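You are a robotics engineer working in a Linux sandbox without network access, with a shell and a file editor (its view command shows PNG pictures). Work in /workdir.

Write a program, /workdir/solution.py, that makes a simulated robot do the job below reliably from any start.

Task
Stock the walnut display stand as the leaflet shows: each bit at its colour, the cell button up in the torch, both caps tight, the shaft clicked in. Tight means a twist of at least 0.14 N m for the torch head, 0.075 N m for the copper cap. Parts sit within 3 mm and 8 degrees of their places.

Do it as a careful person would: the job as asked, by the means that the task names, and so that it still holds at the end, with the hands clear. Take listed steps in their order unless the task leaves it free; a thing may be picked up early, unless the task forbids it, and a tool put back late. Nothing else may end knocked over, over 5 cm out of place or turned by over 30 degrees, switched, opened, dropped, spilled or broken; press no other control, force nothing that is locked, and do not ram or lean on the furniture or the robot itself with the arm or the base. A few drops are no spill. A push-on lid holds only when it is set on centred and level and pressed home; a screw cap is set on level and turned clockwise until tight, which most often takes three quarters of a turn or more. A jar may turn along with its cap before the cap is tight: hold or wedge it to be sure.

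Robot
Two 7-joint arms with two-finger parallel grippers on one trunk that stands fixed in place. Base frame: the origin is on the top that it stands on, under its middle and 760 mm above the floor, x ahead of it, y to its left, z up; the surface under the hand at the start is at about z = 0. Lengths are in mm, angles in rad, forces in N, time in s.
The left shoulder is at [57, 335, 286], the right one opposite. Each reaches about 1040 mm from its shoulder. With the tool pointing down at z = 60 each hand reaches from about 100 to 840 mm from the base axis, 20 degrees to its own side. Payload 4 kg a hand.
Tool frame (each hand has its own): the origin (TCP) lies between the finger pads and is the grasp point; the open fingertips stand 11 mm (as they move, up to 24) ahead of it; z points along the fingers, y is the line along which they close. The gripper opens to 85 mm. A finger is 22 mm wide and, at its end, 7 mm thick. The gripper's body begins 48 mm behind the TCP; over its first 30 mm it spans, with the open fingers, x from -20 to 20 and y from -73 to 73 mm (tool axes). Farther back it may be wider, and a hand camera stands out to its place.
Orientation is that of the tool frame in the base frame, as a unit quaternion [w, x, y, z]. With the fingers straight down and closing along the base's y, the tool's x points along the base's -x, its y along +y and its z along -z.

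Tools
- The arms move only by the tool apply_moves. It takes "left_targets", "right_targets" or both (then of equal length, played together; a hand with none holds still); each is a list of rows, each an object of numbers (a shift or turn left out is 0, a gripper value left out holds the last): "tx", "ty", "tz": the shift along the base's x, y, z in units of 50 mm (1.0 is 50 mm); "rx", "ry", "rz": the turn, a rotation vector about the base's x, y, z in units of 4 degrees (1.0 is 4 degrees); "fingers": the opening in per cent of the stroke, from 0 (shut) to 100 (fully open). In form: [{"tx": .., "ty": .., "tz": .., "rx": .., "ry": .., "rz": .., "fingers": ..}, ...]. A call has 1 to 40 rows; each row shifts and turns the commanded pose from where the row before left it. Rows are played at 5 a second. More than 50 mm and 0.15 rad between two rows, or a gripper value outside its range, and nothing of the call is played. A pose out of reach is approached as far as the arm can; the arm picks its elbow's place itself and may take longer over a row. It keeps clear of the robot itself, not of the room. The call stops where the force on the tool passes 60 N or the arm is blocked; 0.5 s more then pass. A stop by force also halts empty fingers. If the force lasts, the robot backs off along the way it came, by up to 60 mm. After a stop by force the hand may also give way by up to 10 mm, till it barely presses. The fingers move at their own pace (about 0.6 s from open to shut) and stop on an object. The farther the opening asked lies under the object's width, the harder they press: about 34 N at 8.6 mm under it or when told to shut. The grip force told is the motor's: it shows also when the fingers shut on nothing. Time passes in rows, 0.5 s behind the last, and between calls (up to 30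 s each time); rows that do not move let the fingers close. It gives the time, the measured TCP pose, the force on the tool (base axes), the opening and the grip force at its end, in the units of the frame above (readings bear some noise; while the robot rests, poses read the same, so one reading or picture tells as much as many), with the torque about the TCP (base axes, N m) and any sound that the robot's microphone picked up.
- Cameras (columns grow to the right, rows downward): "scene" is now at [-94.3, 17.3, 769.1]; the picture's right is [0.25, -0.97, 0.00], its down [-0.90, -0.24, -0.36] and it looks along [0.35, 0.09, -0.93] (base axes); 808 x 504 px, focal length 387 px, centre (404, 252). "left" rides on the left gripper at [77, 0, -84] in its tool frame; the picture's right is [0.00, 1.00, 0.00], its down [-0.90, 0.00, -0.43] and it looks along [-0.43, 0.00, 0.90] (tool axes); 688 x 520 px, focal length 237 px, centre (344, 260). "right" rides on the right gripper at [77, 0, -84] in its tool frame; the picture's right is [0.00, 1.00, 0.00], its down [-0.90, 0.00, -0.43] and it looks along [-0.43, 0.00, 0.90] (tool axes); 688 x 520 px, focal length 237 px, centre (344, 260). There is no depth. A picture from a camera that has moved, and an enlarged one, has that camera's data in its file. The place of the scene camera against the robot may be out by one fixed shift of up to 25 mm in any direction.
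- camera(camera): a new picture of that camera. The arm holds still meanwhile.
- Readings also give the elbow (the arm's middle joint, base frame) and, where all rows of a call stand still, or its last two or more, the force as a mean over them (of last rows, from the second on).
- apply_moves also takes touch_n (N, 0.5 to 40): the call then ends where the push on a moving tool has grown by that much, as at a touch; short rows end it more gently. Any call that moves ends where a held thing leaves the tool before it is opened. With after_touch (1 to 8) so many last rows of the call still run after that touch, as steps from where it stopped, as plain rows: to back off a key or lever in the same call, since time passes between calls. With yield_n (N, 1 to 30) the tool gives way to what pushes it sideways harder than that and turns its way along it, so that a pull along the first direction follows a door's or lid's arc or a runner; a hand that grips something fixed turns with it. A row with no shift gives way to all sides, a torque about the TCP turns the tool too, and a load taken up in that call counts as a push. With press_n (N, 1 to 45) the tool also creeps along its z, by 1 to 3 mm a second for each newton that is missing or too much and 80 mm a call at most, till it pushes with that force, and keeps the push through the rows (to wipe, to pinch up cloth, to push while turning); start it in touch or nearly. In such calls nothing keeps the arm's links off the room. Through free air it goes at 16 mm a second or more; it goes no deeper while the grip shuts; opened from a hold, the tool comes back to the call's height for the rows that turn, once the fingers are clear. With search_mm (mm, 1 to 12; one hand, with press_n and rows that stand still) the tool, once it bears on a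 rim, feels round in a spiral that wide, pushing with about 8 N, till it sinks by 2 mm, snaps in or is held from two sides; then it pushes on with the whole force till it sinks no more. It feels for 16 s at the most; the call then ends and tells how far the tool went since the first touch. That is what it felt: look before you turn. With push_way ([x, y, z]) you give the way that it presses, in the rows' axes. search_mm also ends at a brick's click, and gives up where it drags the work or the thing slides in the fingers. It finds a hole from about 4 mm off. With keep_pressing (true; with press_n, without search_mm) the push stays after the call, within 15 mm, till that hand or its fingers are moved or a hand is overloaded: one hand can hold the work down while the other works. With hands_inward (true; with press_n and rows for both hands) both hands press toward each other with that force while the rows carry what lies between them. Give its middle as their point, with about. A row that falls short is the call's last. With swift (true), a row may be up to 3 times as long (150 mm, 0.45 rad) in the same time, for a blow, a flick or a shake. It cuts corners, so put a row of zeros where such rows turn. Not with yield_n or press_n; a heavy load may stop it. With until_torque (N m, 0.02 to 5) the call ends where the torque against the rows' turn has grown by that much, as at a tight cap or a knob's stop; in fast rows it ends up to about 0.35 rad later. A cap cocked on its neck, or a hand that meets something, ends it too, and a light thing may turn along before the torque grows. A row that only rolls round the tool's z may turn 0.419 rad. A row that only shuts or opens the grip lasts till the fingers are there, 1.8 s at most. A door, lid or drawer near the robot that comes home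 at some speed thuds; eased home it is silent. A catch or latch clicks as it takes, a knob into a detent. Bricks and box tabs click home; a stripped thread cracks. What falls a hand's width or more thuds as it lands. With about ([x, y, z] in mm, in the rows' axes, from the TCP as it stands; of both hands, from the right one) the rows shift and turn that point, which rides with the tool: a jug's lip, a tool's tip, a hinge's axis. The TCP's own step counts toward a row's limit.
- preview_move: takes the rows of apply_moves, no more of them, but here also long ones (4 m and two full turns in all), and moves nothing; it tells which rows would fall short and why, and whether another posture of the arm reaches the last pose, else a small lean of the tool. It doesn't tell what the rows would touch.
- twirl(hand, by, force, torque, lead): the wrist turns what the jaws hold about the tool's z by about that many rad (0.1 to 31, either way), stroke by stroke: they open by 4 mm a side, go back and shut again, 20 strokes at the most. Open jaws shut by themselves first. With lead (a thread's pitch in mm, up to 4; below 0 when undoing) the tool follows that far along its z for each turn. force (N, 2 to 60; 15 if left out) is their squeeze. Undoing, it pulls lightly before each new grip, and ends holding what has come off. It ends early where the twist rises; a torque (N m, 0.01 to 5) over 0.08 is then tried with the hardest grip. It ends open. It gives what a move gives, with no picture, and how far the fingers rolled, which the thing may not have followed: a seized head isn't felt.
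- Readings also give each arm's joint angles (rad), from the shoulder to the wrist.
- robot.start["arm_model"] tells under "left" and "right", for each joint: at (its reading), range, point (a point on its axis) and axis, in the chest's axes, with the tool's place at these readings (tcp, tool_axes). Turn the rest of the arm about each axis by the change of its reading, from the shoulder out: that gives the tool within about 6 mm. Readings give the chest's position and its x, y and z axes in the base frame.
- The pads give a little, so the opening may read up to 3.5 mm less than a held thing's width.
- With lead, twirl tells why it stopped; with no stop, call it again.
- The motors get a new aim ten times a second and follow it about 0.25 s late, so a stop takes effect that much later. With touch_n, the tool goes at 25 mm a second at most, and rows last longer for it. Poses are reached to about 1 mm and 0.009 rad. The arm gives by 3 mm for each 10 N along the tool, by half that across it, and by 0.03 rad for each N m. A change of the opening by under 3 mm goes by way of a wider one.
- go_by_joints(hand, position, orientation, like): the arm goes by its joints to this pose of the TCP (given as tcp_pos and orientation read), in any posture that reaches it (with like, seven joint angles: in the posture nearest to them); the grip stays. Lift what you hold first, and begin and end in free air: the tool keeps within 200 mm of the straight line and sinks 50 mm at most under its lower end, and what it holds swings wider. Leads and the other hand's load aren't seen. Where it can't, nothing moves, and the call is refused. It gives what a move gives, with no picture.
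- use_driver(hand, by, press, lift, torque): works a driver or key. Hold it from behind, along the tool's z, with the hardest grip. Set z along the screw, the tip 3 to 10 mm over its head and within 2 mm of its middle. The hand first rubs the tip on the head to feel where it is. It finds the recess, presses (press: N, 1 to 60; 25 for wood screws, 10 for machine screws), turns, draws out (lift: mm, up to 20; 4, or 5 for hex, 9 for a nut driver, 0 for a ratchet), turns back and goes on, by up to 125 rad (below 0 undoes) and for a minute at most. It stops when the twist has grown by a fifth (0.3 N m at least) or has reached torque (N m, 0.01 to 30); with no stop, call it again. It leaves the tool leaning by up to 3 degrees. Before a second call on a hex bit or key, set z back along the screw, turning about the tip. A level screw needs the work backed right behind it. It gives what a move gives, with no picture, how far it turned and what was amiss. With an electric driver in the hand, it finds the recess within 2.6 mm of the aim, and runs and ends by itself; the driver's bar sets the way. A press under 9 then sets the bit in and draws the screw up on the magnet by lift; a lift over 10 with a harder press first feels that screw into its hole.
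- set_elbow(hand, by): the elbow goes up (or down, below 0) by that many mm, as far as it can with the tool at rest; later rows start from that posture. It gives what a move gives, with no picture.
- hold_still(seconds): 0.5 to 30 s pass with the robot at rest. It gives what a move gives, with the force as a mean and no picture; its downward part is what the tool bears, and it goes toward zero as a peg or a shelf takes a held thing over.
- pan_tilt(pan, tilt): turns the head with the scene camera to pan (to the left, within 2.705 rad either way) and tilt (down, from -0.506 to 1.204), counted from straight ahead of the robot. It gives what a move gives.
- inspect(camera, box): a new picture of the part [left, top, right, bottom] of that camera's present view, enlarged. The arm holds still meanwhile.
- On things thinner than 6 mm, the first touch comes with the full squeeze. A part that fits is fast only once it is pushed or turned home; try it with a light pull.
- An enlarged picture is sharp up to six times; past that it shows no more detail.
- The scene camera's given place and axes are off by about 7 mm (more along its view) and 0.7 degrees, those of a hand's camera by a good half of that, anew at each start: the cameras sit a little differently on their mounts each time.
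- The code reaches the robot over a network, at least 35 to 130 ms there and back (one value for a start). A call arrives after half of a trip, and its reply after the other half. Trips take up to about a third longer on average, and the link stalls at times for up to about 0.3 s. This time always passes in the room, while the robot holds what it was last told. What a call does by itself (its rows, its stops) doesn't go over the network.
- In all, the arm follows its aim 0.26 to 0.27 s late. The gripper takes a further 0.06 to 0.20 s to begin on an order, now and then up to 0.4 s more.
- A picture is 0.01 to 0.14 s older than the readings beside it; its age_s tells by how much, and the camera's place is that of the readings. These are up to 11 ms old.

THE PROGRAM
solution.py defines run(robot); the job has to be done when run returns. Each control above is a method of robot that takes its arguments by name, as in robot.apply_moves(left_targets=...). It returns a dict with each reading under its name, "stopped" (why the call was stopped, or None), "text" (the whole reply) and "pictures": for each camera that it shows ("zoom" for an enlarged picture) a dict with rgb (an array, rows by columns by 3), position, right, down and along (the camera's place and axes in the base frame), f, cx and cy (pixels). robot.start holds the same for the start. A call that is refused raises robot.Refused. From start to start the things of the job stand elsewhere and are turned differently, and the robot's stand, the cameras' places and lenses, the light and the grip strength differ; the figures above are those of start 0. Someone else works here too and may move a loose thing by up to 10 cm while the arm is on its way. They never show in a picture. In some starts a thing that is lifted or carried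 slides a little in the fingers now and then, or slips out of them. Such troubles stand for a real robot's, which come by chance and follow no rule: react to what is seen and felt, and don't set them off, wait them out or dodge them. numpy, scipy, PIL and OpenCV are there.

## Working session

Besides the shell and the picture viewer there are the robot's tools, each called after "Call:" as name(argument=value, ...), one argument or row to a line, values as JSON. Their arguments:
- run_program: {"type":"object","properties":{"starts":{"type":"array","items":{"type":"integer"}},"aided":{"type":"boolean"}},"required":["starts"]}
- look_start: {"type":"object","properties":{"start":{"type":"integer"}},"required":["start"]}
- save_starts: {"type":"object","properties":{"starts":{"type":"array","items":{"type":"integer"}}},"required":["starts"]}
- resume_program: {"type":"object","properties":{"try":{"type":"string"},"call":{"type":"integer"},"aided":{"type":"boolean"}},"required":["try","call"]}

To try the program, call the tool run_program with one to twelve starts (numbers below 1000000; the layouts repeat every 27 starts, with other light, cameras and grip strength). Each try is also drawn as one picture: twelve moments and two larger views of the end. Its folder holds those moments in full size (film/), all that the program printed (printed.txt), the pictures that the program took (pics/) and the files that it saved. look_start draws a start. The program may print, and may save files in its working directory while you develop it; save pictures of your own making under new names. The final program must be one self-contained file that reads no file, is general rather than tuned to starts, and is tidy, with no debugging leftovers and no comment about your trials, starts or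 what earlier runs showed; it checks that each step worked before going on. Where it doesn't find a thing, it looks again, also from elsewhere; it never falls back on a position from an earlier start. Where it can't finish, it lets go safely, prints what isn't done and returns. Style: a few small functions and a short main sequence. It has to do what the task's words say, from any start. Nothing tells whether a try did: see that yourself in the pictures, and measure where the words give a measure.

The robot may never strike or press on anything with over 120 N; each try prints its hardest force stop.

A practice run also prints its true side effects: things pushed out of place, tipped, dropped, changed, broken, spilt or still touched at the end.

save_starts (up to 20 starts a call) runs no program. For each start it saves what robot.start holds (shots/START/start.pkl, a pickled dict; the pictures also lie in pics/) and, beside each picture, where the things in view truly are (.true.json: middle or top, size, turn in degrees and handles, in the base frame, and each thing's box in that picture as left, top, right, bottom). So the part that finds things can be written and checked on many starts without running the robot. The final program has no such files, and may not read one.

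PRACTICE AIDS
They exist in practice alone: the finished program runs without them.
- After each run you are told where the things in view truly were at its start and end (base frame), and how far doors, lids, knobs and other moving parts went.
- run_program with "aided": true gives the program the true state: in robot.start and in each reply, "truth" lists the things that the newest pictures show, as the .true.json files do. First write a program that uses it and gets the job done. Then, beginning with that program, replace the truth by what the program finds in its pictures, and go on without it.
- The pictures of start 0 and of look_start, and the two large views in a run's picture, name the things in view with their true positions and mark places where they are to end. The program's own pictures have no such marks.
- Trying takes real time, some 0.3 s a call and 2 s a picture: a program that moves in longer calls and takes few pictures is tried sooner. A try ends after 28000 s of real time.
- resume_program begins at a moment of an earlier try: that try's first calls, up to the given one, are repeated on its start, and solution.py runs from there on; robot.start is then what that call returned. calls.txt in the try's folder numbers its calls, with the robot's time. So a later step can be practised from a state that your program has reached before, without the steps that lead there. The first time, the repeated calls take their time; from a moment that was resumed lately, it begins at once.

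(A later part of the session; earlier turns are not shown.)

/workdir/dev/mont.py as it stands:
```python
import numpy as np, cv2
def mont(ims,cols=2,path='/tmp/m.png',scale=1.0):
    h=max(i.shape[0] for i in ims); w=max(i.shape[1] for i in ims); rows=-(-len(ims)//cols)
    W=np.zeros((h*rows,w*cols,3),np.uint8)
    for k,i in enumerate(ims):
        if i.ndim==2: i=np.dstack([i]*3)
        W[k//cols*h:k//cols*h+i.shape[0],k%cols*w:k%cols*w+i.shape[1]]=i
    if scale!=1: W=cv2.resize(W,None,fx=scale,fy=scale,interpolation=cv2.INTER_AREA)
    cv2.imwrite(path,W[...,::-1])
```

```bash
cd /workdir/dev; cat src/c_motion.py src/d_plan.py
```

```text
# ---------------------------------------------------------------- moving a hand

def path(start, end, step=40, whole_turns=0):
    """Poses from start to end, a row apart: a straight line, a swing of the tool's z and a roll."""
    axis = np.cross(start[:3, 2], end[:3, 2])
    swing = unit(axis) * np.arctan2(norm(axis), start[:3, 2] @ end[:3, 2])
    roll = turn_of(inv(rigid(turn=swing) @ start) @ end)[2] + 2 * np.pi * whole_turns
    shift = (end - start)[:3, 3]
    count = int(np.ceil(max(norm(shift) / step, np.hypot(norm(swing), roll) / 0.145) - 0.01))
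    poses = []
    for share in np.arange(1, count + 1) / max(count, 1):
        poses.append(rigid(turn=swing * share) @ start @ rigid(turn=(0, 0, roll * share)))
        poses[-1][:3, 3] = start[:3, 3] + shift * share
    return poses


def rows_through(poses):
    keys = "tx", "ty", "tz", "rx", "ry", "rz"
    return [dict(zip(keys, map(float, [*(b - a)[:3, 3] / 50, *turn_of(b @ inv(a)) / (4 * DEG)])))
            for a, b in zip(poses, poses[1:])]


class Hand:
    """One arm with its gripper and camera.

    pose is where the tool is. aim is where its rows count from: the robot does not tell it, and
    the tool scatters round it by up to a millimetre, so it is averaged over the moves since a stop.
    """

    def __init__(self, robot, side):
        self.robot, self.side, self.sign = robot, side, 1 if side == "left" else -1
        self.lens = Lens(side + " camera", local=LENS)
        self.reply, self.load, self.span, self.parked = robot.start, None, 0, False
        self.pose, self.aim, self.moves, self.heard = self.measured, self.measured, 0, ""
        self.lens.compare(reported_pose(robot.start["pictures"][side]), self.measured)

    def reading(self, name):
        return self.reply[f"{self.side}_{name}"]

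    @property
    def measured(self):
        w, *xyz = self.reading("orientation")
        return rigid(self.reading("tcp_pos"), Rotation.from_quat([*xyz, w]).as_rotvec())

    @property
    def opening(self):
        return self.reading("opening")

    def call(self, control, **arguments):
        """Uses a control; tells why it stopped, if it did."""
        self.reply = getattr(self.robot, control)(**arguments)
        before, self.pose = self.pose, self.measured
        self.heard += self.reply.get("heard") or ""
        if self.reply["stopped"] or not self.is_at(self.aim):
            self.aim, self.moves = self.pose, 1
        elif norm((self.pose - before)[:3, 3]) > 2:
            self.moves = min(self.moves + 1, 8)
            self.aim = blend(self.aim, self.pose, 1 / self.moves)
        self.check_load()
        return self.reply["stopped"]

    def rows(self, rows, **guard):
        return self.call("apply_moves", **{self.side + "_targets": rows}, **guard)

    def play(self, poses, opening=None, **guard):
        """Goes through poses; tells why it stopped, if it did."""
        for first in range(0, len(poses), 40):
            rows = rows_through([self.aim, *poses[first:first + 40]])
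            if opening is not None:
                rows[len(rows) // 2]["fingers"] = min(opening / 0.85, 100)
            self.aim = poses[first:first + 40][-1]
            if self.rows(rows, **guard):
                return self.reply["stopped"]
        return None

    def move(self, target, step=40, **guard):
        return self.play(path(self.aim, target, step), **guard)

    def grip(self, opening):
        self.rows([{"fingers": min(opening / 0.85, 100)}])

    def check_load(self):
        """Notes the loss of what the hand should hold."""
        if self.load and self.opening < self.span / 2:
            part, self.load = self.load, None
            part.parent, part.local = None, None
            raise Mishap(f"the {part.name} slipped out of the fingers")

    def is_at(self, target):
        off = inv(target) @ self.measured
        return norm(off[:3, 3]) < 6 and norm(turn_of(off)) < 0.04

    def can_reach(self, target):
        """Whether the robot knows a posture that takes the tool there, clear of its own body."""
        poses = path(self.aim, raised(target, 120), whole_turns=self.way_round(target))[::-4][::-1]
        rows = rows_through([self.aim, *poses, target])
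        text = self.robot.preview_move(**{self.side + "_targets": rows})["text"]
        return "fall short" not in text or "another" in text

    def by_joints(self, target):
        """Goes to a pose in free air and takes the usual posture there."""
        *xyz, w = Rotation.from_matrix(target[:3, :3]).as_quat()
        before, self.aim, self.moves = self.aim, target, 8
        try:
            self.call("go_by_joints", hand=self.side, position=target[:3, 3].tolist(),
                      orientation=[float(value) for value in (w, *xyz)], like=posture(self.sign, target).tolist())
        except self.robot.Refused:
            self.aim, self.moves = before, 0

    def is_contorted(self):
        """Whether the elbow or the wrist has strayed from the usual posture."""
        angles, usual = np.array(self.reading("joint angles")), posture(self.sign, self.measured)
        return (norm(self.reading("elbow") - elbow_for(self.sign, self.measured)) > 110
                or np.abs(angles - usual)[[1, 3, 5]].max() > 0.6 or np.abs(angles - usual)[[0, 2, 4]].max() > 1.5)

    def way_round(self, target):
        """The whole turns to add to the shortest roll so that the wrist stays within its range."""
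        wanted = self.sign * (posture(self.sign, target)[6] - self.reading("joint angles")[6])
        return round((wanted - turn_of(inv(self.pose) @ target)[2]) / (2 * np.pi))

    def picture(self, box):
        picture = self.robot.inspect(camera=self.side, box=[int(round(side)) for side in box])["pictures"]["zoom"]
        self.lens.compare(reported_pose(picture), self.measured)
        view = View(picture, self.lens, self.opening)
        self.pose = view.tool
        return view

    def look(self, point, half_width):
        """An enlarged picture of what lies round a point."""
        camera = self.robot.start["pictures"][self.side]
        x, y, z = apply(inv(self.measured @ self.lens.pose), point)
        size = np.array(camera["rgb"].shape[1::-1])
        half = size / 2 * np.clip(2 * camera["f"] * half_width / z / size[0], 1 / 6, 0.99)
        centre = np.clip([camera["cx"] + camera["f"] * x / z, camera["cy"] + camera["f"] * y / z], half, size - half)
        return self.picture([*centre - half, *centre + half])


def route(hand, target, obstacles):
    """Poses along a low way over to a target that keeps the hand and its load clear of everything."""
    points = hand_points(round(hand.opening))[::3]
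    if hand.load:
        points = np.vstack([points, apply(hand.load.local, hand.load.corners)])
    heights = np.array([hand.aim[2, 3], target[2, 3]])
    start, end = raised(hand.aim, heights.min() - heights[0]), raised(target, heights.min() - heights[1])
    straight = [start, *path(start, end, 30 if hand.load else 38, hand.way_round(target))]
    shares, sideways = np.linspace(0, 1, len(straight)), unit(np.cross((end - start)[:3, 3], [0, 0, 1]))
    ways = []
    for bulge in (0, -40, 40, -80, 80) if hand.load and len(straight) > 4 else (0,):
        poses = [rigid(bulge * np.sin(np.pi * share) * sideways) @ where for share, where in zip(shares, straight)]
        rise = obstacles.headroom(np.vstack([apply(where, points) for where in poses]))
        rises = np.interp(shares, (0, 1), np.maximum(heights - heights.min(), rise))
        poses = [raised(where, by) for where, by in zip(poses, rises)]
        if not bulge or min(slack(hand.sign, where) for where in poses) > 0.15:
            ways.append((max(rise, 0) + abs(bulge) / 3, poses))
    return min(ways, key=lambda way: way[0])[1]


def travel(bench, hand, target, opening=None):
    """Takes a hand up, over and down to a pose in free air."""
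    if hand.parked:
        hand.parked, hand.moves = False, 0
    obstacles = bench.obstacles()
    if hand.is_contorted():
        hand.move(raised(route(hand, target, obstacles)[0], 70))
        hand.by_joints(hand.aim)
    corners = [hand.aim, *route(hand, target, obstacles), target]
    hand.play([where for start, end in zip(corners, corners[1:]) for where in path(start, end, 45)], opening)
    if not hand.is_at(target):
        way = route(hand, target, obstacles)
        up, over = (raised(end, max(way[0][2, 3], way[-1][2, 3]) + 90 - end[2, 3]) for end in (hand.aim, target))
        hand.move(up)
        hand.by_joints(over)
        if hand.is_at(over):
            hand.play(path(hand.aim, target), opening)
    if not hand.is_at(target):
        bench.failures.append((hand, target, 10))
        raise Mishap(f"the {hand.side} hand cannot get there")


# ---------------------------------------------------------------- choosing a grasp

LEANS = 0, 15, -15, 28, -28, 42, -42, 56    # of the tool, for a part that stays the same way up
TIPPING_LEANS = 25, 35, 45, 55, 65          # for one that is turned a quarter over on its way


@dataclass
class Goal:
    """Where a part is to rest: on what (None for the table) and in which pose on it."""
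    parent: Thing
    local: np.ndarray
    depth: float = 0    # how far it is put in
    drop: float = 0     # how much farther it slides in when let go
    cost: float = 0

    @property
    def pose(self):
        """The part's pose when it is let go."""
        return raised(self.local if self.parent is None else self.parent.pose @ self.local, self.drop)


@dataclass
class Grip:
    tool: np.ndarray    # the tool's pose on the part
    span: float         # the part's width between the pads
    up: np.ndarray      # the part's own direction that is up when it is put down
    cost: float


@dataclass
class Plan:
    hand: Hand
    grip: Grip
    goal: Goal
    cost: float


def grip_frames(part):
    """Frames on a part whose z is up as it rests, and along whose y the fingers can close."""
    up = part.pose[2, :3]
    if abs(up[2]) > 0.75:
        return [pose(pitch=0 if up[2] > 0 else 180) @ pose(yaw=360 * k / part.faces) for k in range(part.faces)]
    step = {2: 90, 6: 30, 24: 0.1}[part.faces]
    side = pose(yaw=step * round(np.arctan2(up[1], up[0]) / DEG / step), pitch=90)
    return [side @ pose(yaw=yaw) for yaw in (0, 90, 180, 270)]


def tip_level(corners, reach):
    """Where along an axis the fingertips end: by reach past the part's middle, or just short of its end."""
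    low, middle = corners.min(), (corners.min() + corners.max()) / 2
    return max(low + 0.4 + 0.15 * (middle - low), middle - reach)


def keeping_holds(part, frame, corners):
    """Holds that keep a part the same way up: x and z of the fingertips' middle, lean and cost."""
    holds, offsets = ([tip_level(corners[:, 2], 9)], [0]) if part.upset(frame[:3, 2]) else (part.holds, part.offsets)
    top = corners[corners[:, 1] > corners[:, 1].max() - 0.2, 2].max()
    middle = (corners[:, 0].min() + corners[:, 0].max()) / 2
    for lean, (rank, hold), offset in itertools.product(LEANS, enumerate(holds), offsets):
        sine = np.sin(lean * DEG)
        if hold < top:
            x = middle + offset - sine * min((top - hold) / 3, 10)
            yield x, hold + 11 * abs(sine), lean, 0.7 * rank + abs(offset) / 30


def tipping_holds(part, frame, corners, side):
    """The same for holds that tip a part over till the frame's x, or its opposite, is up."""
    along = side * corners[:, 0]
    touching = along[corners[:, 1] > corners[:, 1].max() - 0.2]
    for lean in TIPPING_LEANS:
        sine, cosine = np.sin(lean * DEG), np.cos(lean * DEG)
        low = tip_level(corners[:, 2], 22 * sine)
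        bite = (corners[:, 2].min() + corners[:, 2].max()) / 2 - low
        holds = [*part.holds, part.depth + 1.5] if side * frame[2, 0] > 0.9 else []
        for hold in [*holds, tip_level(along, 22 * cosine)]:
            covered = hold + 22 * cosine + bite * np.array([-cosine / sine, sine / cosine])
            overlap = min(covered[1], touching.max()) - max(covered[0], touching.min())
            if overlap > -0.5:
                yield side * (hold + 11 * cosine), low + 11 * sine, side * lean, 8 / (overlap + 2)


def grips(part):
    """The ways to hold a part as it rests, the best first."""
    found = []
    for frame in grip_frames(part):
        corners = apply(inv(frame), part.corners)
        span, y = np.ptp(corners[:, 1]), (corners[:, 1].min() + corners[:, 1].max()) / 2
        kinds = [(frame[:3, 2], keeping_holds(part, frame, corners))]
        if part.upset(frame[:3, 2]):
            kinds += [(side * frame[:3, 0], tipping_holds(part, frame, corners, side)) for side in (1, -1)]
        for up, holds in kinds if span < 72 else ():
            for x, z, lean, cost in holds:
                tool = frame @ pose(x, y, z, pitch=lean) @ DOWN @ pose(z=-fingertip(span))
                leans = np.arccos(np.clip(-np.array([part.pose[2, :3], up]) @ tool[:3, 2], -1, 1)) / DEG
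                found.append(Grip(tool, span, up, cost + np.mean((leans / 15) ** 1.5) + span / 20))
    return sorted(found, key=lambda grip: grip.cost)


def strain(hand, tool):
    """0 if the arm takes a pose with ease, more as it gets awkward, and infinite if it cannot."""
    free = min(slack(hand.sign, tool), slack(hand.sign, raised(tool, 90)) + 0.05)
    return np.inf if free < 0.04 else 30 * max(0.45 - free, 0) ** 2 + max(-hand.sign * tool[1, 3] - 30, 0) / 100


class Planner:
    """Weighs the ways to move one part while all else stays where it is."""

    def __init__(self, bench, part):
        self.bench, self.part, self.obstacles, self.costs = bench, part, bench.obstacles(but=part), {}

    def cost_at(self, hand, tool, span):
        key = hand.side, round(span), np.round(tool * [30, 30, 30, 1.5]).astype(int).tobytes()
        if key not in self.costs:
            cost = strain(hand, tool)
            self.costs[key] = cost if cost == np.inf else cost + self.obstacles.crowding(tool, span + GAP)
        return self.costs[key] + self.bench.bad_luck(hand, tool)

    def best(self, goals):
        """The easiest way to take the part to one of the goals; None if there is none."""
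        best, least, goals = None, np.inf, sorted(goals, key=lambda goal: goal.cost)
        ends = np.reshape([goal.pose for goal in goals], (-1, 4, 4))
        for grip, hand in itertools.product(grips(self.part), self.bench.hands):
            pick, cost, fitting = self.part.pose @ grip.tool, grip.cost + hand.parked, ends[:, 2, :3] @ grip.up > 0.99
            if not fitting.any() or cost + goals[0].cost >= least or self.cost_at(hand, pick, grip.span) == np.inf:
                continue
            wrist = posture(hand.sign, pick)[6]
            cost += self.cost_at(hand, pick, grip.span) + 0.2 * abs(wrist - hand.reading("joint angles")[6])
            for goal, end in zip(itertools.compress(goals, fitting), ends[fitting] @ grip.tool):
                total = cost + goal.cost
                total += self.cost_at(hand, end, grip.span) if total < least else 0
                total += 0.2 * abs(wrist - posture(hand.sign, end)[6]) if total < least else 0
                if total < least:
                    best, least = Plan(hand, grip, goal, total), total
        return best

    def seats(self):
        """The seat in each way round; failing that, the part may be let go once it is a third in."""
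        part = self.part
        ways = [(part.depth, part.drop, 0)] + [(part.depth / 3, part.drop + part.depth * 2 / 3, 8)] * (part.depth > 5)
        return [Goal(part.holder, pose(*part.seat) @ pose(yaw=360 * k / part.turns), *way)
                for way in ways for k in range(part.turns)]

    def rests(self):
        """Poses in which the part could be set down on bare table, or back in its nest."""
        part, room = self.part, self.obstacles.room()
        frames = [frame for frame in grip_frames(part)[:4] if np.ptp(part.corners @ frame[:3, 1]) < 72]
        ups = [frame[:3, axis] * side for frame in frames[:1 if abs(part.pose[2, 2]) > 0.75 else 2]
               for axis, side in ((2, 1), (0, 1), (0, -1))]
        for up, spot in itertools.product(np.unique(np.round(ups, 5) + 0, axis=0), list(free_spots(room, part))):
            turn = rigid(turn=Rotation.align_vectors([[0, 0, 1]], [up])[0].as_rotvec()) @ rigid(-part.centre)
            corners = apply(turn, part.corners)
            lowest, height = corners[:, 2].min(), np.ptp(corners[:, 2])
            slender = height / min(cv2.minAreaRect(corners[corners[:, 2] < lowest + height / 2, :2].astype("f"))[1])
            for yaw in range(0, 360, 30) if slender < 8.3 and part.upset(up) <= part.upset(part.pose[2]) else ():
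                where = pose(*spot, yaw) @ raised(turn, -lowest)
                if map_value(room, apply(where, [*part.corners, part.centre])).min() > 9:
                    yield Goal(None, where, cost=slender ** 2 / 8)
        yield Goal(part.tray, pose(*part.nest), 19 - apply(pose(*part.nest), part.corners)[:, 2].min())

    def detours(self):
        """The rests in each way round, with the cost of going on from them to the seat."""
        part, origin, goals, seats = self.part, (self.part.parent, self.part.local), [], self.seats()
        for rest in list(self.rests()):
            part.parent, part.local = rest.parent, rest.local
            onward = self.best(seats)
            cost = rest.cost + 4 + (onward.cost if onward else 40 + 20 * part.upset(part.pose[2]))
            goals += [Goal(rest.parent, rest.local @ pose(yaw=360 * k / part.faces), rest.depth, cost=cost)
                      for k in range(part.faces)]
        part.parent, part.local = origin
        return goals


def free_spots(room, part, count=6):
    """Bare places on the table, those at a handy distance from the robot first."""
    merit = np.minimum(room, 60) - np.abs(GROUND[..., 0] - 320) / 8 - norm(GROUND - part.middle, axis=2) / 30
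    merit[(room < 25) | (np.abs(GROUND[..., 1]) > 480)] = -np.inf
    while count and merit.max() > -np.inf:
        spot, count = GROUND[np.unravel_index(merit.argmax(), merit.shape)], count - 1
        merit[norm(GROUND - spot, axis=2) < 90] = -np.inf
        yield spot


def plan_move(bench, part):
    """The easiest move toward the seat whose two ends the robot says that it can reach."""
    planner = Planner(bench, part)
    goals, detours = planner.seats(), None
    for _ in range(15):
        plan = planner.best(goals)
        if detours is None and (plan is None or plan.cost > 22):
            detours = planner.detours()
            goals += detours
            plan = planner.best(goals)
        if plan is None:
            break
        make_room(bench, plan.hand)
        ends = (end @ plan.grip.tool for end in (part.pose, plan.goal.pose))
        beyond = next((tool for tool in ends if not plan.hand.can_reach(tool)), None)
        if beyond is None:
            return plan
        bench.failures.append((plan.hand, beyond, np.inf))
    raise Mishap(f"no hand can take the {part.name} to its place")
```

```bash
cd /workdir/dev; cat src/e_job.py
```

```text
# ---------------------------------------------------------------- what is where

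TOURS = [[(340, 190), (450, 400), (210, 330)],      # x and sideways distance of the hands for overviews
         [(330, 480), (480, 250), (230, 110)]]
SURE = 0.3                                          # support that counts as seeing a thing


class Bench:
    """All that is known about the hands and the things on the table."""

    def __init__(self, robot):
        self.hands = [Hand(robot, "right"), Hand(robot, "left")]
        self.stand, *self.trays = make_boards()
        self.leaflet = make_leaflet()
        self.parts = make_parts(self.stand, *self.trays)
        self.clutter = None                         # while the table is yet to be looked over
        self.first_views, self.first_solids = [], []
        self.failures, self.done = [], []
        for part in self.parts[4:]:
            part.parent, part.local = part.tray, pose(*part.nest)

    def things(self):
        """The things whose place is known."""
        def is_known(thing):
            return not isinstance(thing, Thing) or thing.local is not None and is_known(thing.parent)

        return [thing for thing in [self.stand, *self.trays, self.leaflet, *self.parts] if is_known(thing)]

    def riders(self, board):
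        return [part for part in self.parts if part.parent is board and part.local is not None]

    def obstacles(self, but=None):
        resting = [thing for thing in self.things() if thing is not but and not isinstance(thing.parent, Hand)]
        return Obstacles(solids_of(resting), np.full(GROUND.shape[:2], 125) if self.clutter is None else self.clutter)

    def lose(self, thing, news="is not where it was"):
        thing.parent = thing.local = self.clutter = None
        raise Mishap(f"the {thing.name} {news}")

    def screen(self):
        """The leaflet's solids, which hide what is behind them."""
        return [] if self.leaflet.local is None else solids_of([self.leaflet])

    def bad_luck(self, hand, tool):
        """The cost of poses like those in or over which the hand has failed before."""
        return sum(cost for other, failed, cost in self.failures if other is hand
                   and norm((tool - failed)[:2, 3]) < 25 and norm((tool - failed)[:3, :3]) < 0.55)


def park(bench, hand):
    if not hand.parked:
        travel(bench, hand, pose(290, 520 * hand.sign, 330, 150 * hand.sign) @ DOWN)
        hand.parked = True


def make_room(bench, hand):
    """Parks the other hand."""
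    park(bench, next(other for other in bench.hands if other is not hand))


def tour(bench, stations):
    """Takes both hands from station to station high over the table; gives each hand as it arrives."""
    for x, y in stations:
        for hand in sorted(bench.hands, key=lambda hand: hand.sign * hand.measured[1, 3]):
            target = pose(x, y * hand.sign, 390) @ DOWN
            if hand.is_contorted():
                hand.move(raised(hand.aim, max(390 - hand.aim[2, 3], 0)))
                hand.by_joints(target)
            travel(bench, hand, target, 85)
        yield from bench.hands


def overviews(bench, stations):
    return [hand.picture((145, 0, 543, 301)) for hand in tour(bench, stations)]


def enlargements(bench, stations, points):
    """For each point, enlarged pictures of it from those stations that have it in plain view."""
    views = [[] for _ in points]
    for hand in tour(bench, stations) if points else ():
        taken, eye = [], hand.pose @ hand.lens.pose
        for point, own in zip(points, views):
            x, y, z = apply(inv(eye), point)
            sightline = np.linspace(point, eye[:3, 3], 50)
            is_clear = np.all(floor_under(sightline, bench.screen() + TRUNK) < sightline[:, 2])
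            if is_clear and abs(x) < z and -z < y < 0.25 * z and len(own) < 5:
                view = next((view for view in taken if view.shows(point, 160)), None) or hand.look(point, 110)
                taken.append(view)
                own.append(view)
    return views


def close_views(bench, hand):
    """Pictures of the stand from three places, with the wrist turned three ways."""
    x, y = bench.stand.pose[:2, 3]
    make_room(bench, hand)
    views = []
    for wrist, aside in ((2.1, -40), (0, 0), (-2.1, 40), (-1, 0), (1, 40)):
        tools = [pose(max(x, 215), y + aside * hand.sign, 175, yaw) @ pose(30) @ DOWN for yaw in range(0, 360, 10)]
        tool = min(tools, key=lambda tool: abs(posture(hand.sign, tool)[6] - wrist))
        if len(views) < 3 and hand.can_reach(tool):
            travel(bench, hand, tool)
            views.append(hand.picture((165, 40, 523, 311)))
    return views


def calibrate(bench, views):
    """Learns how each camera sits on its hand from pictures of the stand; tells whether that worked."""
    stand = bench.stand
    if not any(find_board([view], stand) > 1.2 * SURE for view in views):
        return False
    rough, matches = stand.pose, []
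    yaws = np.arctan2(rough[1, 0], rough[0, 0]) / DEG + np.arange(-6, 7, 3)
    for view in views + [view for hand in bench.hands for view in close_views(bench, hand)]:
        if find_board([view], stand, yaws=yaws) > SURE and norm((stand.pose - rough)[:3, 3]) < 25:
            matches.append(Match(view, stand, [], 3))
    stand.local = rough
    views = [match.view for match in matches]
    if len(views) < 6:
        return False
    unknowns = [(stand, rigid(rough[:3, 3]), (20, 20, 0, 0, 0, 5))]
    unknowns += [(hand.lens, LENS, (3, 3, 3, 0.5, 0.5, 0.5)) for hand in bench.hands]
    adjust([(view, stand) for view in views], unknowns, [], (15, 3, 2, 1.5, 1), matches)
    if min(support([view], [stand], []) for view in views) > 0.8 * SURE:
        return True
    for hand in bench.hands:
        hand.lens.local = LENS
    return False


def find_boards(bench, views):
    """Confirms or finds the stand, the trays and the leaflet; those not seen become unknown."""
    taken = []
    for board in [bench.stand, *bench.trays, bench.leaflet]:
        riders = bench.riders(board)
        yaws = range(-110, -69, 2) if board is bench.leaflet else range(0, 360, 3)
        if board.local is None or slide(views, board, riders, (4, 2), 5, riders) < SURE:
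            if find_board(views, board, riders, taken, yaws) < SURE:
                board.local = None
                continue
        taken.append(board)
    for hand in bench.hands if bench.leaflet in taken else ():
        sheet = [apply(bench.leaflet.pose, bench.leaflet.holes[0])]
        paper = np.vstack([view.rgb[view.mask(sheet, -5)] for view in views if view.lens is hand.lens])
        if len(paper) > 2000:
            white = np.percentile(paper, 60, axis=0)
            hand.lens.gains = white.mean() / white


def cues_for(bench, part, views, earlier):
    """Marks in the overviews what has changed since earlier ones, or else what may be the part by its looks."""
    parts = [thing for thing in bench.things() if isinstance(thing, Part)]
    ignored, cues = solids_of(parts) + bench.screen(), []
    holes = [apply(board.pose, hole) for board in bench.things() if board not in parts for hole in board.holes]
    stand = solids_of({bench.stand} & set(bench.things()))
    for view, before in itertools.zip_longest(views, earlier):
        if before:
            small = [hole for hole in holes if np.ptp(hole, axis=0).max() < 36]
            cues.append(cue(view, novelty(view, before, bench.first_solids), ignored + small))
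        elif part.colour:
            cues.append(cue(view, without_long_patches(view, likeness(view, part.colour), part), ignored + stand))
        else:
            cues.append(cue(view, without_long_patches(view, novelty(view), part), ignored + holes))
    return cues


def settle(bench, part):
    """Notes what a part that was found stands on or in, and that it lies flat if it all but does."""
    for parent, place in ((part.holder, part.seat), (part.tray, part.nest)):
        if parent in bench.things():
            off = inv(parent.pose @ pose(*place)) @ part.pose
            if norm((apply(off, part.centre) - part.centre) / [2.5, 2.5, 5]) < 1 and off[2, 2] > 0.98:
                yaw = np.arctan2(off[1, 0], off[0, 0]) / DEG if part.turns == 1 else 0
                if abs(yaw) < 8 or part.faces == 24:
                    part.parent, part.local = parent, pose(*place)
                    return
    up = grip_frames(part)[0][:3, 2]
    if up @ part.pose[2, :3] > np.cos(4 * DEG):
        middle = rigid(part.middle)
        flat = middle @ rigid(turn=np.cross(part.pose[:3, :3] @ up, [0, 0, 1])) @ inv(middle) @ part.pose
        lowest = apply(flat, part.corners)[:, 2].min()
        floor = min((0, 19, 32), key=lambda z: abs(z - lowest))
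        if abs(floor - lowest) < 2.5:
            part.local = raised(flat, floor - lowest)


def search(bench, parts, views, earlier, stations, least):
    """Looks closely at the places where the overviews suggest each part; the clearest finds come first."""
    leads, finds, others = [], [], bench.things()
    for part in parts:
        cues = cues_for(bench, part, views, earlier)
        if not bench.first_views and part.tray in others:
            part.parent, part.local = part.tray, pose(*part.nest)
            if outline_scores(cues, part, part.pose[None, :3, :3], part.middle[None], 1.5)[0] > 0.32:
                continue
            part.parent = part.local = None
        leads += [(part, cues, spot) for spot in sightings(cues, part, others)]
    for (part, cues, spot), close in zip(leads, enlargements(bench, stations, [spot for *_, spot in leads])):
        if len(close) > 1:
            finds.append((examine(cues, close, part, spot, others), part, part.pose))
            part.local = None
    for score, part, where in sorted(finds, key=lambda find: -find[0]):
        gaps = [norm(other.middle - apply(where, part.centre)) for other in parts if other.local is not None]
        if score > least and part.local is None and min(gaps, default=99) > 18:
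            part.put(None, where)
            settle(bench, part)


def survey(bench, wanted, views=None):
    """Looks over the table, from further stations too, till the boards and the parts wanted are found."""
    bench.clutter = None
    views, stations = views or overviews(bench, TOURS[0]), TOURS[0]
    for attempt in range(0 if bench.first_views else 1, 3):
        if attempt == 2:
            views, stations = views + overviews(bench, TOURS[1]), TOURS[0] + TOURS[1]
        find_boards(bench, views)
        search(bench, [part for part in wanted if part.local is None], views,
               bench.first_views * (attempt != 1), stations[::-1], (0.4, 0.46, 0.36)[attempt])
        missing = [thing.name for thing in [bench.stand, *bench.trays, bench.leaflet, *wanted] if thing.local is None]
        if not missing:
            break
        print("Not seen so far:", ", ".join(missing))
    bench.clutter = map_clutter(views, bench.things(), bench.screen())


def get_bearings(bench):
    """Calibrates the cameras and finds everything, keeping the first pictures to compare later ones with."""
    for _ in range(3):
        views = overviews(bench, TOURS[0])
        if calibrate(bench, views):
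            survey(bench, bench.parts[:4], views)
            bench.first_views = views
            bench.first_solids = solids_of(thing for thing in bench.things() if isinstance(thing, Part))
            return
    raise Mishap("the stand cannot be made out")


def sight(bench, view, thing, least=SURE):
    """Refines the place of a thing from a close picture; tells whether it is there."""
    before, others = thing.local, bench.things()
    if isinstance(thing, Part):
        score = refit([view], thing, others, 2 if thing.parent else 7)
    else:
        score = slide([view], thing, others, (4, 2, 1), 4, bench.riders(thing) if thing in bench.trays else ())
    if score < SURE:
        thing.local = before
    return score >= least


def look_down(bench, thing, point):
    """A close picture of a point on a tray or on the rail, which also refines the place of what carries it."""
    point = apply(thing.pose, point)
    hand, board = bench.hands[int(point[1] > 0)], thing.parent or thing
    tools = [pose(*point[:2], 170, yaw) @ DOWN for yaw in range(0, 360, 30)]
    obstacles = bench.obstacles()
    make_room(bench, hand)
    travel(bench, hand, min(tools, key=lambda tool: strain(hand, tool) + obstacles.crowding(tool, 85)
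                            + abs(posture(hand.sign, tool)[6] - hand.reading("joint angles")[6])), 85)
    view = hand.look(point, 100)
    if not sight(bench, view, board):
        bench.lose(board)
    return view


def match_bits(bench, rail):
    """Gives each bit the hole in the rail whose dot has its colour."""
    view = look_down(bench, rail, (0, 0, 16))
    dots = np.array([spot_colour(view, apply(rail.pose, level(ring(1.2), 16, x, -6))) for x, _ in RAIL_HOLES])
    bits = [part for part in bench.parts if part.holder is rail]
    view = look_down(bench, rail.tray, (0, -3, 30))
    bands = [side_colour(view, bit) for bit in bits]
    seen = [support([view], [bit], bench.things()) for bit in bits]
    misfit = np.abs(np.subtract.outer(dots, bands)) - np.outer(1 - np.abs(dots), seen)
    places = [(bit.nest, bit.parent, bit.local) for bit in bits]
    for bit, dot, k in zip(bits, dots, linear_sum_assignment(misfit)[1]):
        bit.nest, bit.parent, bit.local = places[k]
        bit.colour = (np.angle(dot) / DEG, 20, 0.2) if abs(dot) > 0.5 else None


# ---------------------------------------------------------------- the steps

def hover_over(tool, opening):
    """A pose above a grasp from which the camera sees the part and the fingers are clear of it."""
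    lowest = apply(tool, hand_points(round(opening)))[:, 2].min()
    return raised(tool, max(70, 100 - lowest))


def approach(bench, part):
    """Plans, hovers over the part and looks, till the picture bears out the plan."""
    for _ in range(4):
        plan = plan_move(bench, part)
        hand, assumed, span = plan.hand, part.pose, plan.grip.span
        travel(bench, hand, hover_over(assumed @ plan.grip.tool, span), span + GAP + 20)
        view = hand.look(part.middle, 110 if part.parent else 25 + part.size.max() / 2)
        if not sight(bench, view, part.parent or part):
            bench.lose(part.parent or part)
        if support([view], [part], bench.things()) < 0.9 * SURE:
            bench.lose(part)
        moved = inv(assumed) @ part.pose
        if norm(moved[:3, 3]) < 5 and (part.faces == 24 and moved[2, 2] > 0.99 or norm(turn_of(moved)) < 10 * DEG):
            return plan
    raise Mishap(f"the {part.name} cannot be made out")


def pick(bench, part, plan):
    """Lowers the fingers round the part, feeling for anything in the way, shuts them and lifts."""
    hand, above, tool, span = plan.hand, plan.hand.aim, part.pose @ plan.grip.tool, plan.grip.span
    heights, tips = apply(part.pose, part.corners)[:, 2], apply(tool, hand_points(round(span)))[:, 2].min()
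    thin = tips < heights.min() + 1.3
    hand.play(path(hand.aim, raised(tool, heights.max() + 8 - tips), 15), span + GAP)
    hand.move(raised(tool, -1.5 * thin), 2.5 if thin else 5, touch_n=2.5 if thin else 4)
    blocked = hand.pose[2, 3] > tool[2, 3] + 1.8 or not hand.is_at(tool)
    off = (inv(tool) @ hand.pose)[:3, 3] * [0.7, 0, 0.7]
    if not blocked:
        hand.grip(0)
    if blocked or not -4.5 < hand.opening - span < 3.5:
        hand.grip(span + GAP + 4)
        hand.move(raised(hand.aim, above[2, 3] - hand.aim[2, 3]), 15)
        bench.failures.append((hand, tool, 4))
        bench.lose(part, "was missed by the fingers")
    part.parent, part.local = hand, inv(plan.grip.tool @ rigid(off))
    hand.load, hand.span, hand.heard = part, hand.opening, ""
    hand.move(raised(hand.aim, 20), 7)


def take_aim(bench, hand, goal, half_width, slip):
    """Looks at the load and the goal together; gives the tool's pose that puts the one in the other."""
    mouth = apply(goal.pose, hand.load.centre)
    mouth[2] = apply(goal.pose, hand.load.corners)[:, 2].min() + goal.depth
    view = hand.look(mouth + [0, 0, half_width / 10], half_width)
    if goal.parent and unit(view.eye[:3, 3] - mouth)[2] > 0.5:
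        board = goal.parent.parent or goal.parent
        if half_width > 60 and not sight(bench, view, board):
            bench.lose(board)
        if goal.parent is not board:
            sight(bench, view, goal.parent)
    fit_load(view, hand.load, bench.things(), slip)
    return goal.pose @ inv(hand.load.local)


def insert(bench, hand, goal, tool):
    """Lowers the load into its goal. Where it lands on the rim, looks, lifts a little and aims again."""
    part = hand.load
    for aside in [(0, 0)] * 4 + [*ring(1.6, 6), *ring(3, 8)]:
        aimed = pose(*aside) @ tool
        if goal.depth:
            hand.move(raised(aimed, goal.depth + 3), 6)
        hand.move(raised(aimed, -2.5), 2.5 if goal.depth < 30 else 4, touch_n=5)
        if hand.pose[2, 3] - tool[2, 3] < max(goal.depth - 1.4, 0) or not goal.depth:
            break
        if not any(aside):
            tool = take_aim(bench, hand, goal, 45, 0)
    if part.clicks and goal.parent is part.holder:
        hand.move(raised(aimed, -8), 2.5, touch_n=22)
        return "snap" in hand.heard or "click" in hand.heard
    if goal.depth and hand.pose[2, 3] - tool[2, 3] > 1.2:
        hand.move(raised(aimed, -3.5), 2.5, touch_n=10)
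    return hand.pose[2, 3] - tool[2, 3] < (max(goal.depth / 3, 1.4) if goal.depth else 5)


def let_go(hand):
    """Opens the fingers and draws the hand back."""
    hand.load = None
    hand.grip(hand.span + GAP + 1)
    hand.move(hover_over(hand.aim, hand.span), 15)


def put(bench, hand, goal):
    """Carries the load to a goal, puts it in and lets go."""
    part = hand.load
    for _ in range(2):
        travel(bench, hand, raised(goal.pose @ inv(part.local), goal.depth + 20))
        if insert(bench, hand, goal, take_aim(bench, hand, goal, 100, 10)):
            part.parent, part.local = goal.parent, goal.local
            let_go(hand)
            return
        hand.move(raised(hand.aim, 10), 10)
    bench.failures.append((hand, hand.aim, 4))
    raise Mishap(f"the {part.name} does not go in")


def put_back(bench, hand, origin):
    """Returns the load to where it came from, or else lowers it till it touches something and lets go."""
    part = hand.load
    try:
        put(bench, hand, origin)
    except Mishap:
        if hand.load:
            hand.move(raised(hand.aim, -hand.aim[2, 3]), 5, touch_n=4)
            let_go(hand)
        bench.lose(part, "could not be put back")


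def confirm(bench, hand, part):
    """Looks whether a part that was let go is where it should be, if enough of it is in view."""
    view = hand.look(part.middle, 70)
    if tally([view], [part], bench.things())[1] > 40 and not sight(bench, view, part, 0):
        bench.lose(part)


def carry(bench, part):
    """Takes a part one move nearer to its seat; if that fails, back to where it was."""
    plan = approach(bench, part)
    sunk = solids_of([part.parent])[0][:, 2].max() - apply(part.pose, part.corners)[:, 2].min() if part.parent else 0
    origin = Goal(part.parent, part.local, sunk * (sunk > 1))
    pick(bench, part, plan)
    try:
        put(bench, plan.hand, plan.goal)
    except Mishap:
        if plan.hand.load:
            put_back(bench, plan.hand, origin)
        raise
    confirm(bench, plan.hand, part)


def screw(bench, part):
    """Turns a cap that sits on its neck clockwise till it is tight."""
    obstacles, (span, _, length) = bench.obstacles(but=part), part.size
    grip = pose(z=part.holds[0] + 1) @ DOWN @ pose(z=-fingertip(span))

    def cost(hand, yaw):
        sweep = [part.pose @ pose(yaw=yaw - back) @ grip for back in range(0, 136, 45)]
        wrist = hand.sign * posture(hand.sign, sweep[0])[6]
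        return (4 * hand.parked + abs(wrist + 1) + bench.bad_luck(hand, sweep[0])
                + sum(strain(hand, tool) + obstacles.crowding(tool, span + GAP) for tool in sweep))

    hand, yaw = min(itertools.product(bench.hands, range(0, 360, 20)), key=lambda way: cost(*way))
    tool = part.pose @ pose(yaw=yaw) @ grip
    make_room(bench, hand)
    travel(bench, hand, hover_over(tool, span), span + GAP + 4)
    hand.move(raised(tool, length), 20)
    reason = hand.move(tool, 5, touch_n=4)
    for _ in range(2):
        reason = reason or hand.call("twirl", hand=hand.side, by=24, force=15, torque=part.torque, lead=1.5)
    sunk = tool[2, 3] - hand.measured[2, 3]
    hand.grip(span + GAP + 4)
    hand.move(hover_over(hand.aim, span), 15)
    part.local = raised(part.local, -min(sunk, 4))
    confirm(bench, hand, part)
    if "torque asked for" not in (reason or ""):
        bench.failures.append((hand, tool, 4))
        raise Mishap(f"the {part.name} is not tight")


def stock(bench, part):
    """Gets one part into its place, looking afresh after each mishap."""
    for _ in range(9):
        try:
            if bench.clutter is None or part not in bench.things():
                survey(bench, [part])
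            if not {part, bench.stand} <= set(bench.things()):
                return
            if part.parent is not part.holder:
                carry(bench, part)
            if part.parent is part.holder:
                if part.torque:
                    screw(bench, part)
                if part.name == "bit rail" and part.tray in bench.things():
                    match_bits(bench, part)
                bench.done.append(part)
                return
        except Mishap as mishap:
            print(f"{part.name}: {mishap}")


def run(robot):
    bench = Bench(robot)
    try:
        get_bearings(bench)
        for part in bench.parts:
            if part.holder is bench.stand or part.holder in bench.done:
                stock(bench, part)
    except Mishap as mishap:
        print(mishap)
    for hand in bench.hands:
        park(bench, hand)
    undone = [part.name for part in bench.parts if part not in bench.done]
    print("Not done: " + ", ".join(undone) if undone else "The stand is stocked.")
```

```bash
cd /workdir/dev; cat hook.py rec.py ed.py build.sh lg lh
```

```text
# ================================================================ development hook
import pickle as _pk, json as _json, os as _os, time as _time, traceback as _tb, io as _io
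np.set_printoptions(suppress=True, linewidth=250, precision=2)
_CFG = {}
#CFG
_S = dict(n=0, clock=0, log=None, rec=[], bench=None, depth=0, truth={}, armed=None, dropped=set(), imgs={})
def _log(*a):
    if _S['log']: _print(f"[{_S['n']:3d} {_S['clock']:6.1f}]", *a, file=_S['log'], flush=True)
def _p(T):
    if T is None: return 'None'
    tilt = np.arccos(np.clip(T[2, 2], -1, 1)) / DEG
    if 10 < tilt < 170: return f"({T[0,3]:.1f},{T[1,3]:.1f},{T[2,3]:.1f} z>{np.arctan2(T[1,2],T[0,2])/DEG:.0f} t{tilt:.1f} r{np.arctan2(T[2,1],-T[2,0])/DEG:.0f})"
    return f"({T[0,3]:.1f},{T[1,3]:.1f},{T[2,3]:.1f} y{np.arctan2(-T[0,1],T[1,1])/DEG:.1f} t{tilt:.1f})"
def _tr(part):
    key = {'cell': 'purple cell', 'pen': 'pocket pen', 'pry bar': 'mini pry bar'}.get(part.name, part.name)
    t = next((v for k, v in _S['truth'].items() if k.endswith(key)), None)
    if not t or part.local is None: return ''
    return f" TRUE off {part.middle - t['centre']} tilt {t['tilt']} yaw {t['yaw']}"
class _Rec:
    def __init__(s, robot): s._r = robot; s.start = robot.start; s.Refused = robot.Refused
    def __getattr__(s, name):
        def f(**kw):
            side = kw.get('hand') or kw.get('camera') or ('left' if 'left_targets' in kw else 'right')
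            rows = kw.get(side + '_targets', [])
            if name == 'apply_moves' and _S['armed'] and len(rows) >= 4 and 'touch_n' not in kw:
                span, _S['armed'] = _S['armed'], None; k = int(_S['rng'].integers(1, len(rows) - 1))
                rows = [dict(r) for r in rows[:k + 2]]; rows[k]['fingers'] = min((span + 12) / .85, 100)
                _log('FORCED DROP'); f(**{side + '_targets': rows}); r = f(**{side + '_targets': [{'fingers': 0}]}); r['stopped'] = 'drop'; return r
            try: r = getattr(s._r, name)(**kw)
            except s.Refused as e:
                _log('REFUSED', name, str(e)[:300]); raise
            _S['n'] += 1; _S['clock'] = r.get('clock', _S['clock'])
            tr = r.get('truth')
            for t in (tr.get('things', []) if isinstance(tr, dict) else tr or []): _S['truth'][t['name']] = t
            q = dict(r); q['pictures'] = {k: {**v, 'rgb': cv2.imencode('.png', np.asarray(v['rgb']))[1]} for k, v in r.get('pictures', {}).items()}
            if _S.get('recf'): _pk.dump((name, kw, q), _S['recf']); _S['recf'].flush()
            if name == 'preview_move':
                if 'short' in r['text']: _log('preview', r['text'][:420])
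            elif name != 'inspect':
                extra = [l for l in r['text'].split('\n') if not l.startswith(('left_', 'right_', 'chest', 'head', 'clock', 'left j', 'right j', 'truth'))]
                _log('  ', side[0], name[:5], len(rows), {k: v for k, v in kw.items() if k in ('touch_n', 'press_n', 'search_mm', 'by', 'torque')} or '', r[side + '_tcp_pos'], 'F', r[side + '_ft_force'], 'o', r[side + '_opening'], 'j7', round(r[side + '_joint angles'][6], 1), ' | '.join(extra).split('; the commanded pose')[0].replace('the force on the tool changed by as much as was asked', 'TOUCH')[:330])
            return r
        return f
_QUIET = ('find_board', 'examine', 'slide', 'refit', 'fit_load')
def _wrap(name, show, before=None):
    f = globals()[name]
    def g(*a, **k):
        if before: before(*a, **k)
        t = _time.process_time(); _S['depth'] += name in _QUIET
        try: r = f(*a, **k)
        finally: _S['depth'] -= name in _QUIET
        if _S['depth'] == 0 and show and (m := show(r, *a, **k)): _log(name, m, f'{_time.process_time()-t:.1f}s')
        return r
    globals()[name] = g
_wrap('find_board', lambda r, v, t, *a, **k: f'{t.name} {r:.2f} {_p(t.local)}')
_wrap('slide', lambda r, v, t, *a, **k: f'{t.name} {r:.2f} {_p(t.pose)}')
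_wrap('refit', lambda r, v, t, *a, **k: f'{t.name} {r:.2f} {_p(t.pose)}{_tr(t)}')
_wrap('support', lambda r, v, t, *a, **k: f'{[x.name for x in t][:2]} {r:.2f}' if len(v) == 1 else None)
_wrap('fit_freely', None)
_wrap('examine', lambda r, c, v, t, s, o: f'{t.name} {r:.2f} sup {support(v,[t],o):.2f} views {len(v)} {_p(t.pose)}{_tr(t)}')
_wrap('settle', lambda r, b, t: f'{t.name} {t.parent and t.parent.name} {_p(t.pose)}{_tr(t)}')
_wrap('sightings', lambda r, c, t, *a: f'{t.name} {np.round(r).astype(int).tolist()}')
_wrap('plan_move', lambda r, b, t: f'{t.name} {r.hand.side} cost {r.cost:.1f} pick{_p(t.pose@r.grip.tool)} put{_p(r.goal.pose@r.grip.tool)} span {r.grip.span:.1f} to {r.goal.parent and r.goal.parent.name} drop {r.goal.drop:.0f}')
_wrap('insert', lambda r, b, h, g, tool: f'{h.load.name} {r} off {(h.measured-tool)[:3,3]} depth {g.depth}')
def _b4(v, p, *a): _S['was'] = p.pose
_wrap('fit_load', lambda r, v, p, *a: f"{p.name} {r:.2f} moved {v.tool[:3,:3].T@(p.pose-_S['was'])[:3,3]} {v.tool[:3,:3].T@turn_of(p.pose@inv(_S['was']))/DEG}", _b4)
_wrap('take_aim', lambda r, *a: _p(r))
_wrap('match_bits', lambda r, b, _: [(p.name, p.nest[:2], p.colour and round(p.colour[0])) for p in b.parts[10:16]])
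_wrap('calibrate', lambda r, b, v: f'{r} {_p(b.stand.local)} ' + ' '.join(f'{(inv(LENS)@h.lens.local)[:3,3]}{turn_of(inv(LENS)@h.lens.local)/DEG}' for h in b.hands))
def _arm(bench, hand, goal):
    k = bench.parts.index(hand.load)
    if k in _CFG.get('drop', ()) and k not in _S['dropped']: _S['dropped'].add(k); _S['armed'] = hand.span
_wrap('put', None, _arm)
def _snap(bench, part, title='====='):
    _log(title, part.name)
    if not _S.get('recf'): return
    class P(_pk.Pickler):
        def persistent_id(s, o):
            if isinstance(o, np.ndarray) and o.shape == (520, 688, 3):
                if id(o) not in _S['imgs']:
                    _S['imgs'][id(o)] = (o, f"img{len(_S['imgs'])}.npy"); np.save('snap/' + _S['imgs'][id(o)][1], o.astype(np.float16))
                return _S['imgs'][id(o)][1]
            return 'robot' if isinstance(o, _Rec) else o.__name__ if isinstance(o, type) and o.__name__ in _CLS else None
    _os.makedirs('snap', exist_ok=True)
    with open(f"snap/{_S['n']}.pkl", 'wb') as f: P(f).dump((bench, bench.parts.index(part)))
_CLS = ('Bench', 'Hand', 'Thing', 'Part', 'Lens', 'View')
_wrap('stock', None, _snap)
_wrap('survey', None, lambda b, w, *a: _snap(b, w[0], '--- survey'))
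def _load(path, robot):
    class U(_pk.Unpickler):
        def persistent_load(s, i): return robot if i == 'robot' else np.load(_os.path.dirname(path) + '/' + i).astype(np.float32) if i.endswith('.npy') else globals()[i]
    bench, k = U(open(path, 'rb')).load()
    for part, new in zip(bench.parts, make_parts(bench.stand, *bench.trays)):
        for key, value in vars(new).items():
            if key not in ('parent', 'local', 'tray', 'holder', 'nest', 'colour'): setattr(part, key, value)
    return bench, k
_run, _print = run, print
def print(*a, **k):
    if 'file' in k: return _print(*a, **k)
    _log('PRINT', *a)
    if 'drop' in _CFG and 'slipped' in a[0]: return
    _print(f"{_S['clock']:.0f}s", *a); _S['bad'] = _S.get('bad', 0) + 1
    if _S['bad'] >= _CFG.get('maxbad', 99): raise RuntimeError('too many mishaps')
def run(robot):
    _S['log'] = open('log.txt', 'w'); _S['recf'] = open('rec.pkl', 'wb'); rr = _Rec(robot); t0 = _time.time()
    _pk.dump(('start', {}, dict(robot.start)), _S['recf'])
    _S['rng'] = np.random.default_rng(int(np.asarray(robot.start['pictures'].get('left', {'rgb': 0})['rgb']).sum()) + _CFG.get('seed', 0))
    if isinstance(_CFG.get('drop'), int): _CFG['drop'] = list(_S['rng'].choice(18, _CFG['drop'], replace=False))
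    try:
        if robot.start['clock'] > 0:
            bench, k = _load(_CFG['snap'], rr); _S['n'] = int(_CFG['snap'].split('/')[-1][:-4])
            rr.start = dict(robot.start); rr.start['pictures'] = _pk.load(open('/workdir/shots/0/start.pkl', 'rb'))['pictures']
            todo = _CFG.get('only', range(k, 18))
        elif 'only' in _CFG:
            bench = Bench(rr); get_bearings(bench); todo = _CFG['only']
        else: _run(rr); todo = None
        if todo is not None:
            if 'exp' in _CFG: exec(open('/workdir/dev/' + _CFG['exp']).read(), globals()); experiment(bench)
            for k in todo: stock(bench, bench.parts[k])
            _snap(bench, bench.parts[-1])
    except Exception as e:
        _log(_tb.format_exc()); _print(repr(e)[:150])
    _log('real', round(_time.time() - t0), 'cpu', round(_time.process_time()))
# offline access to a run's record
import pickle,sys,time
exec(open('/workdir/solution.py').read())
from mont import mont
print=_print; _CFG.clear()
class R: pass
def load(run):
    out=[]; f=open(f'/workdir/runs/{run}/rec.pkl','rb')
    while True:
        try: out.append(pickle.load(f))
        except EOFError: break
    return [o for o in out if not isinstance(o[2],str)]
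def bench_of(rec):
    r=R(); r.start=rec[0][2]; return Bench(r)
def view_of(rec,n,b):
    name,kw,rep=rec[n]; side=kw['camera']; hand=next(h for h in b.hands if h.side==side)
    k=n-1
    while k>0 and not (rec[k][0] not in('inspect','preview_move') and (rec[k][1].get('hand')==side or side+'_targets' in rec[k][1])): k-=1
    hand.reply=rec[k][2]; pic=dict(rep['pictures']['zoom']); pic['rgb']=cv2.imdecode(pic['rgb'],1)
    hand.lens.compare(reported_pose(pic),hand.measured); v=View(pic,hand.lens,hand.opening); hand.pose=v.tool; v.raw=pic['rgb']; return v
def pics(rec): return [n for n,r in enumerate(rec) if r[0]=='inspect']
def snap(run,n):
    r=R(); return _load(f'/workdir/runs/{run}/snap/{n}.pkl',r)[0]
def draw(v,things,others=(),k=1):
    im=cv2.resize(v.raw,None,fx=k,fy=k,interpolation=cv2.INTER_CUBIC)
    for t in things:
        p,_,h=visible_edges(v,t,list(others))
        for (x,y),hh in zip(v.project(apply(t.pose,p)),h): cv2.circle(im,(int(((x+.5)*k-.5)*16),int(((y+.5)*k-.5)*16)),10,(0,255,255) if hh else (255,0,255),-1,cv2.LINE_AA,4)
    return im
def crop(v,p,o=(),S=400,span=None,also=()):
    x,y=v.project(p.middle); s=v.focal/norm(v.eye[:3,3]-p.middle); k=S/(s*(span or max(p.length*.9,50)))
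    return cv2.warpAffine(draw(v,[p,*also],o,k=k),np.float32([[1,0,S/2-x*k],[0,1,S/2-y*k]]),(S,S))
def held(run):
    """(part name, view, nominal part) for the first put-hover picture of every part in a run"""
    import re
    rec=load(run); log=open(f'/workdir/runs/{run}/log.txt').read().split('\n'); sn=sorted(int(f[:-4]) for f in _os.listdir(f'/workdir/runs/{run}/snap')); out=[]; seen=set()
    for l in log:
        m=re.match(r'\[ *(\d+) .*fit_load ([a-z ]+) \d',l)
        if m and m[2] not in seen:
            seen.add(m[2]); n=int(m[1]); b=snap(run,max(s for s in sn if s<n)); p=next(q for q in b.parts if q.name==m[2])
            new=next(q for q in make_parts(b.stand,*b.trays) if q.name==p.name); p.solids,p.lines,p.holes=new.solids,new.lines,new.holes
            v=view_of(rec,n,b); h=next(h for h in b.hands if h.side==rec[n][1]['camera'])
            g=max(k for k in range(n) if rec[k][0]=='apply_moves' and [r.get('fingers') for r in rec[k][1].get(h.side+'_targets',[])]==[0])
            i=max(k for k in range(g) if rec[k][0]=='inspect'); vi=view_of(rec,i,b); car=p.parent or p; sight(b,vi,car)
            h.reply=rec[g][2]; loc=inv(h.measured)@p.pose; loc[1,3]=0; h.pose=v.tool; p.parent,p.local=h,loc
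            out.append((p,v,b))
    return out
def snaps(run): return sorted(int(f[:-4]) for f in _os.listdir(f'/workdir/runs/{run}/snap') if f.endswith('.pkl'))
class Stop(BaseException): pass
class Fake:
    """gives the recorded replies in turn; state(n, fn) hooks can look at the bench"""
    class Refused(Exception): pass
    def __init__(s,rec,n,stop): s.rec,s.n,s.stop=rec,n,stop; s.start=rec[0][2]
    def __getattr__(s,name):
        def f(**kw):
            if s.n>=s.stop: raise Stop()
            if name=='preview_move' and s.rec[s.n+1][0]!=name: return {'text':''}
            while s.rec[s.n+1][0]=='preview_move' and name!='preview_move': s.n+=1
            s.n+=1; a,_,r=s.rec[s.n]; _S['n']=s.n
            if a!=name: print('replay diverges at',s.n,a,name); raise Stop()
            r=dict(r); r['pictures']={k:{**v,'rgb':cv2.imdecode(v['rgb'],1)} for k,v in r['pictures'].items()}
            tr=r.get('truth') or {}
            for t in (tr.get('things',[]) if isinstance(tr,dict) else tr): _S['truth'][t['name']]=t
            return r
        return f
_vi=View.__init__
def _vinit(s,picture,*a): _vi(s,picture,*a); s.raw=np.asarray(picture['rgb'])
View.__init__=_vinit
def replay(run,n,stop,log=False):
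    rec=load(run); fake=Fake(rec,n,stop); b,k=_load(f'/workdir/runs/{run}/snap/{n}.pkl',fake)
    _S['log']=sys.stdout if log else None; _S['bench']=b
    try:
        for p in b.parts[k:]: stock(b,p)
    except Stop: pass
    _S['log']=None
    return b
def after(name,fn):
    f=globals()[name]
    def g(*a,**k): r=f(*a,**k); fn(r,*a,**k); return r
    globals()[name]=g
def sub(f,a,b,n=1):
    p='/workdir/dev/src/'+next(x for x in __import__('os').listdir('/workdir/dev/src') if x.startswith(f)); s=open(p).read()
    assert s.count(a)>=1,(f,a); assert n==0 or s.count(a)==n,(f,a,s.count(a)); open(p,'w').write(s.replace(a,b))
def func(f,name,new):
    """replace the top-level def/class `name` (with its decorators) by new"""
    import re
    p='/workdir/dev/src/'+next(x for x in __import__('os').listdir('/workdir/dev/src') if x.startswith(f)); s=open(p).read()
    m=re.search(r'^(@.*\n)*(def|class) '+name+r'\b',s,re.M); assert m,name
    e=re.search(r'\n\n\n(?=\S)',s[m.end():]); end=m.end()+e.end() if e else len(s)
    new=new.strip('\n'); open(p,'w').write(s[:m.start()]+(new+('\n\n\n' if e else '\n') if new else '')+s[end:])
#!/bin/bash
# usage: build.sh [clean | python dict]
cd /workdir/dev; cat src/[a-z]_*.py > main.py
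if [ "$1" = clean ]; then cp main.py ../solution.py; else (cat main.py; sed "s|^#CFG|_CFG = ${1:-{\}}|" hook.py) > ../solution.py; fi
python3 -m py_compile ../solution.py && wc -l main.py
#!/bin/bash
# lg run from to
awk -v a=${2:-0} -v b=${3:-9999} '{n=substr($0,2,4)+0} substr($0,1,1)!="[" || (n>=a && n<=b)' /workdir/runs/$1/log.txt | grep -v '^ \|^Traceback\|^$' | sed -E 's/ [0-9.]+s$//; s/stopped in row/@/; s/ \((left|right) hand\)//; s/ apply / /; s/ +/ /g; s/, /,/g' | cut -c1-${W:-250}
#!/bin/bash
# high-level log
W=${W:-190} /workdir/dev/lg "$@" | grep -v '\] [lr] \(apply\|[0-9]\|go_by\)' | grep -v 'preview\|find_board stand\|slide \(beige\|grey\|leaflet\|stand\) *t*r*a*y* 0.[3-9]\|take_aim'
```

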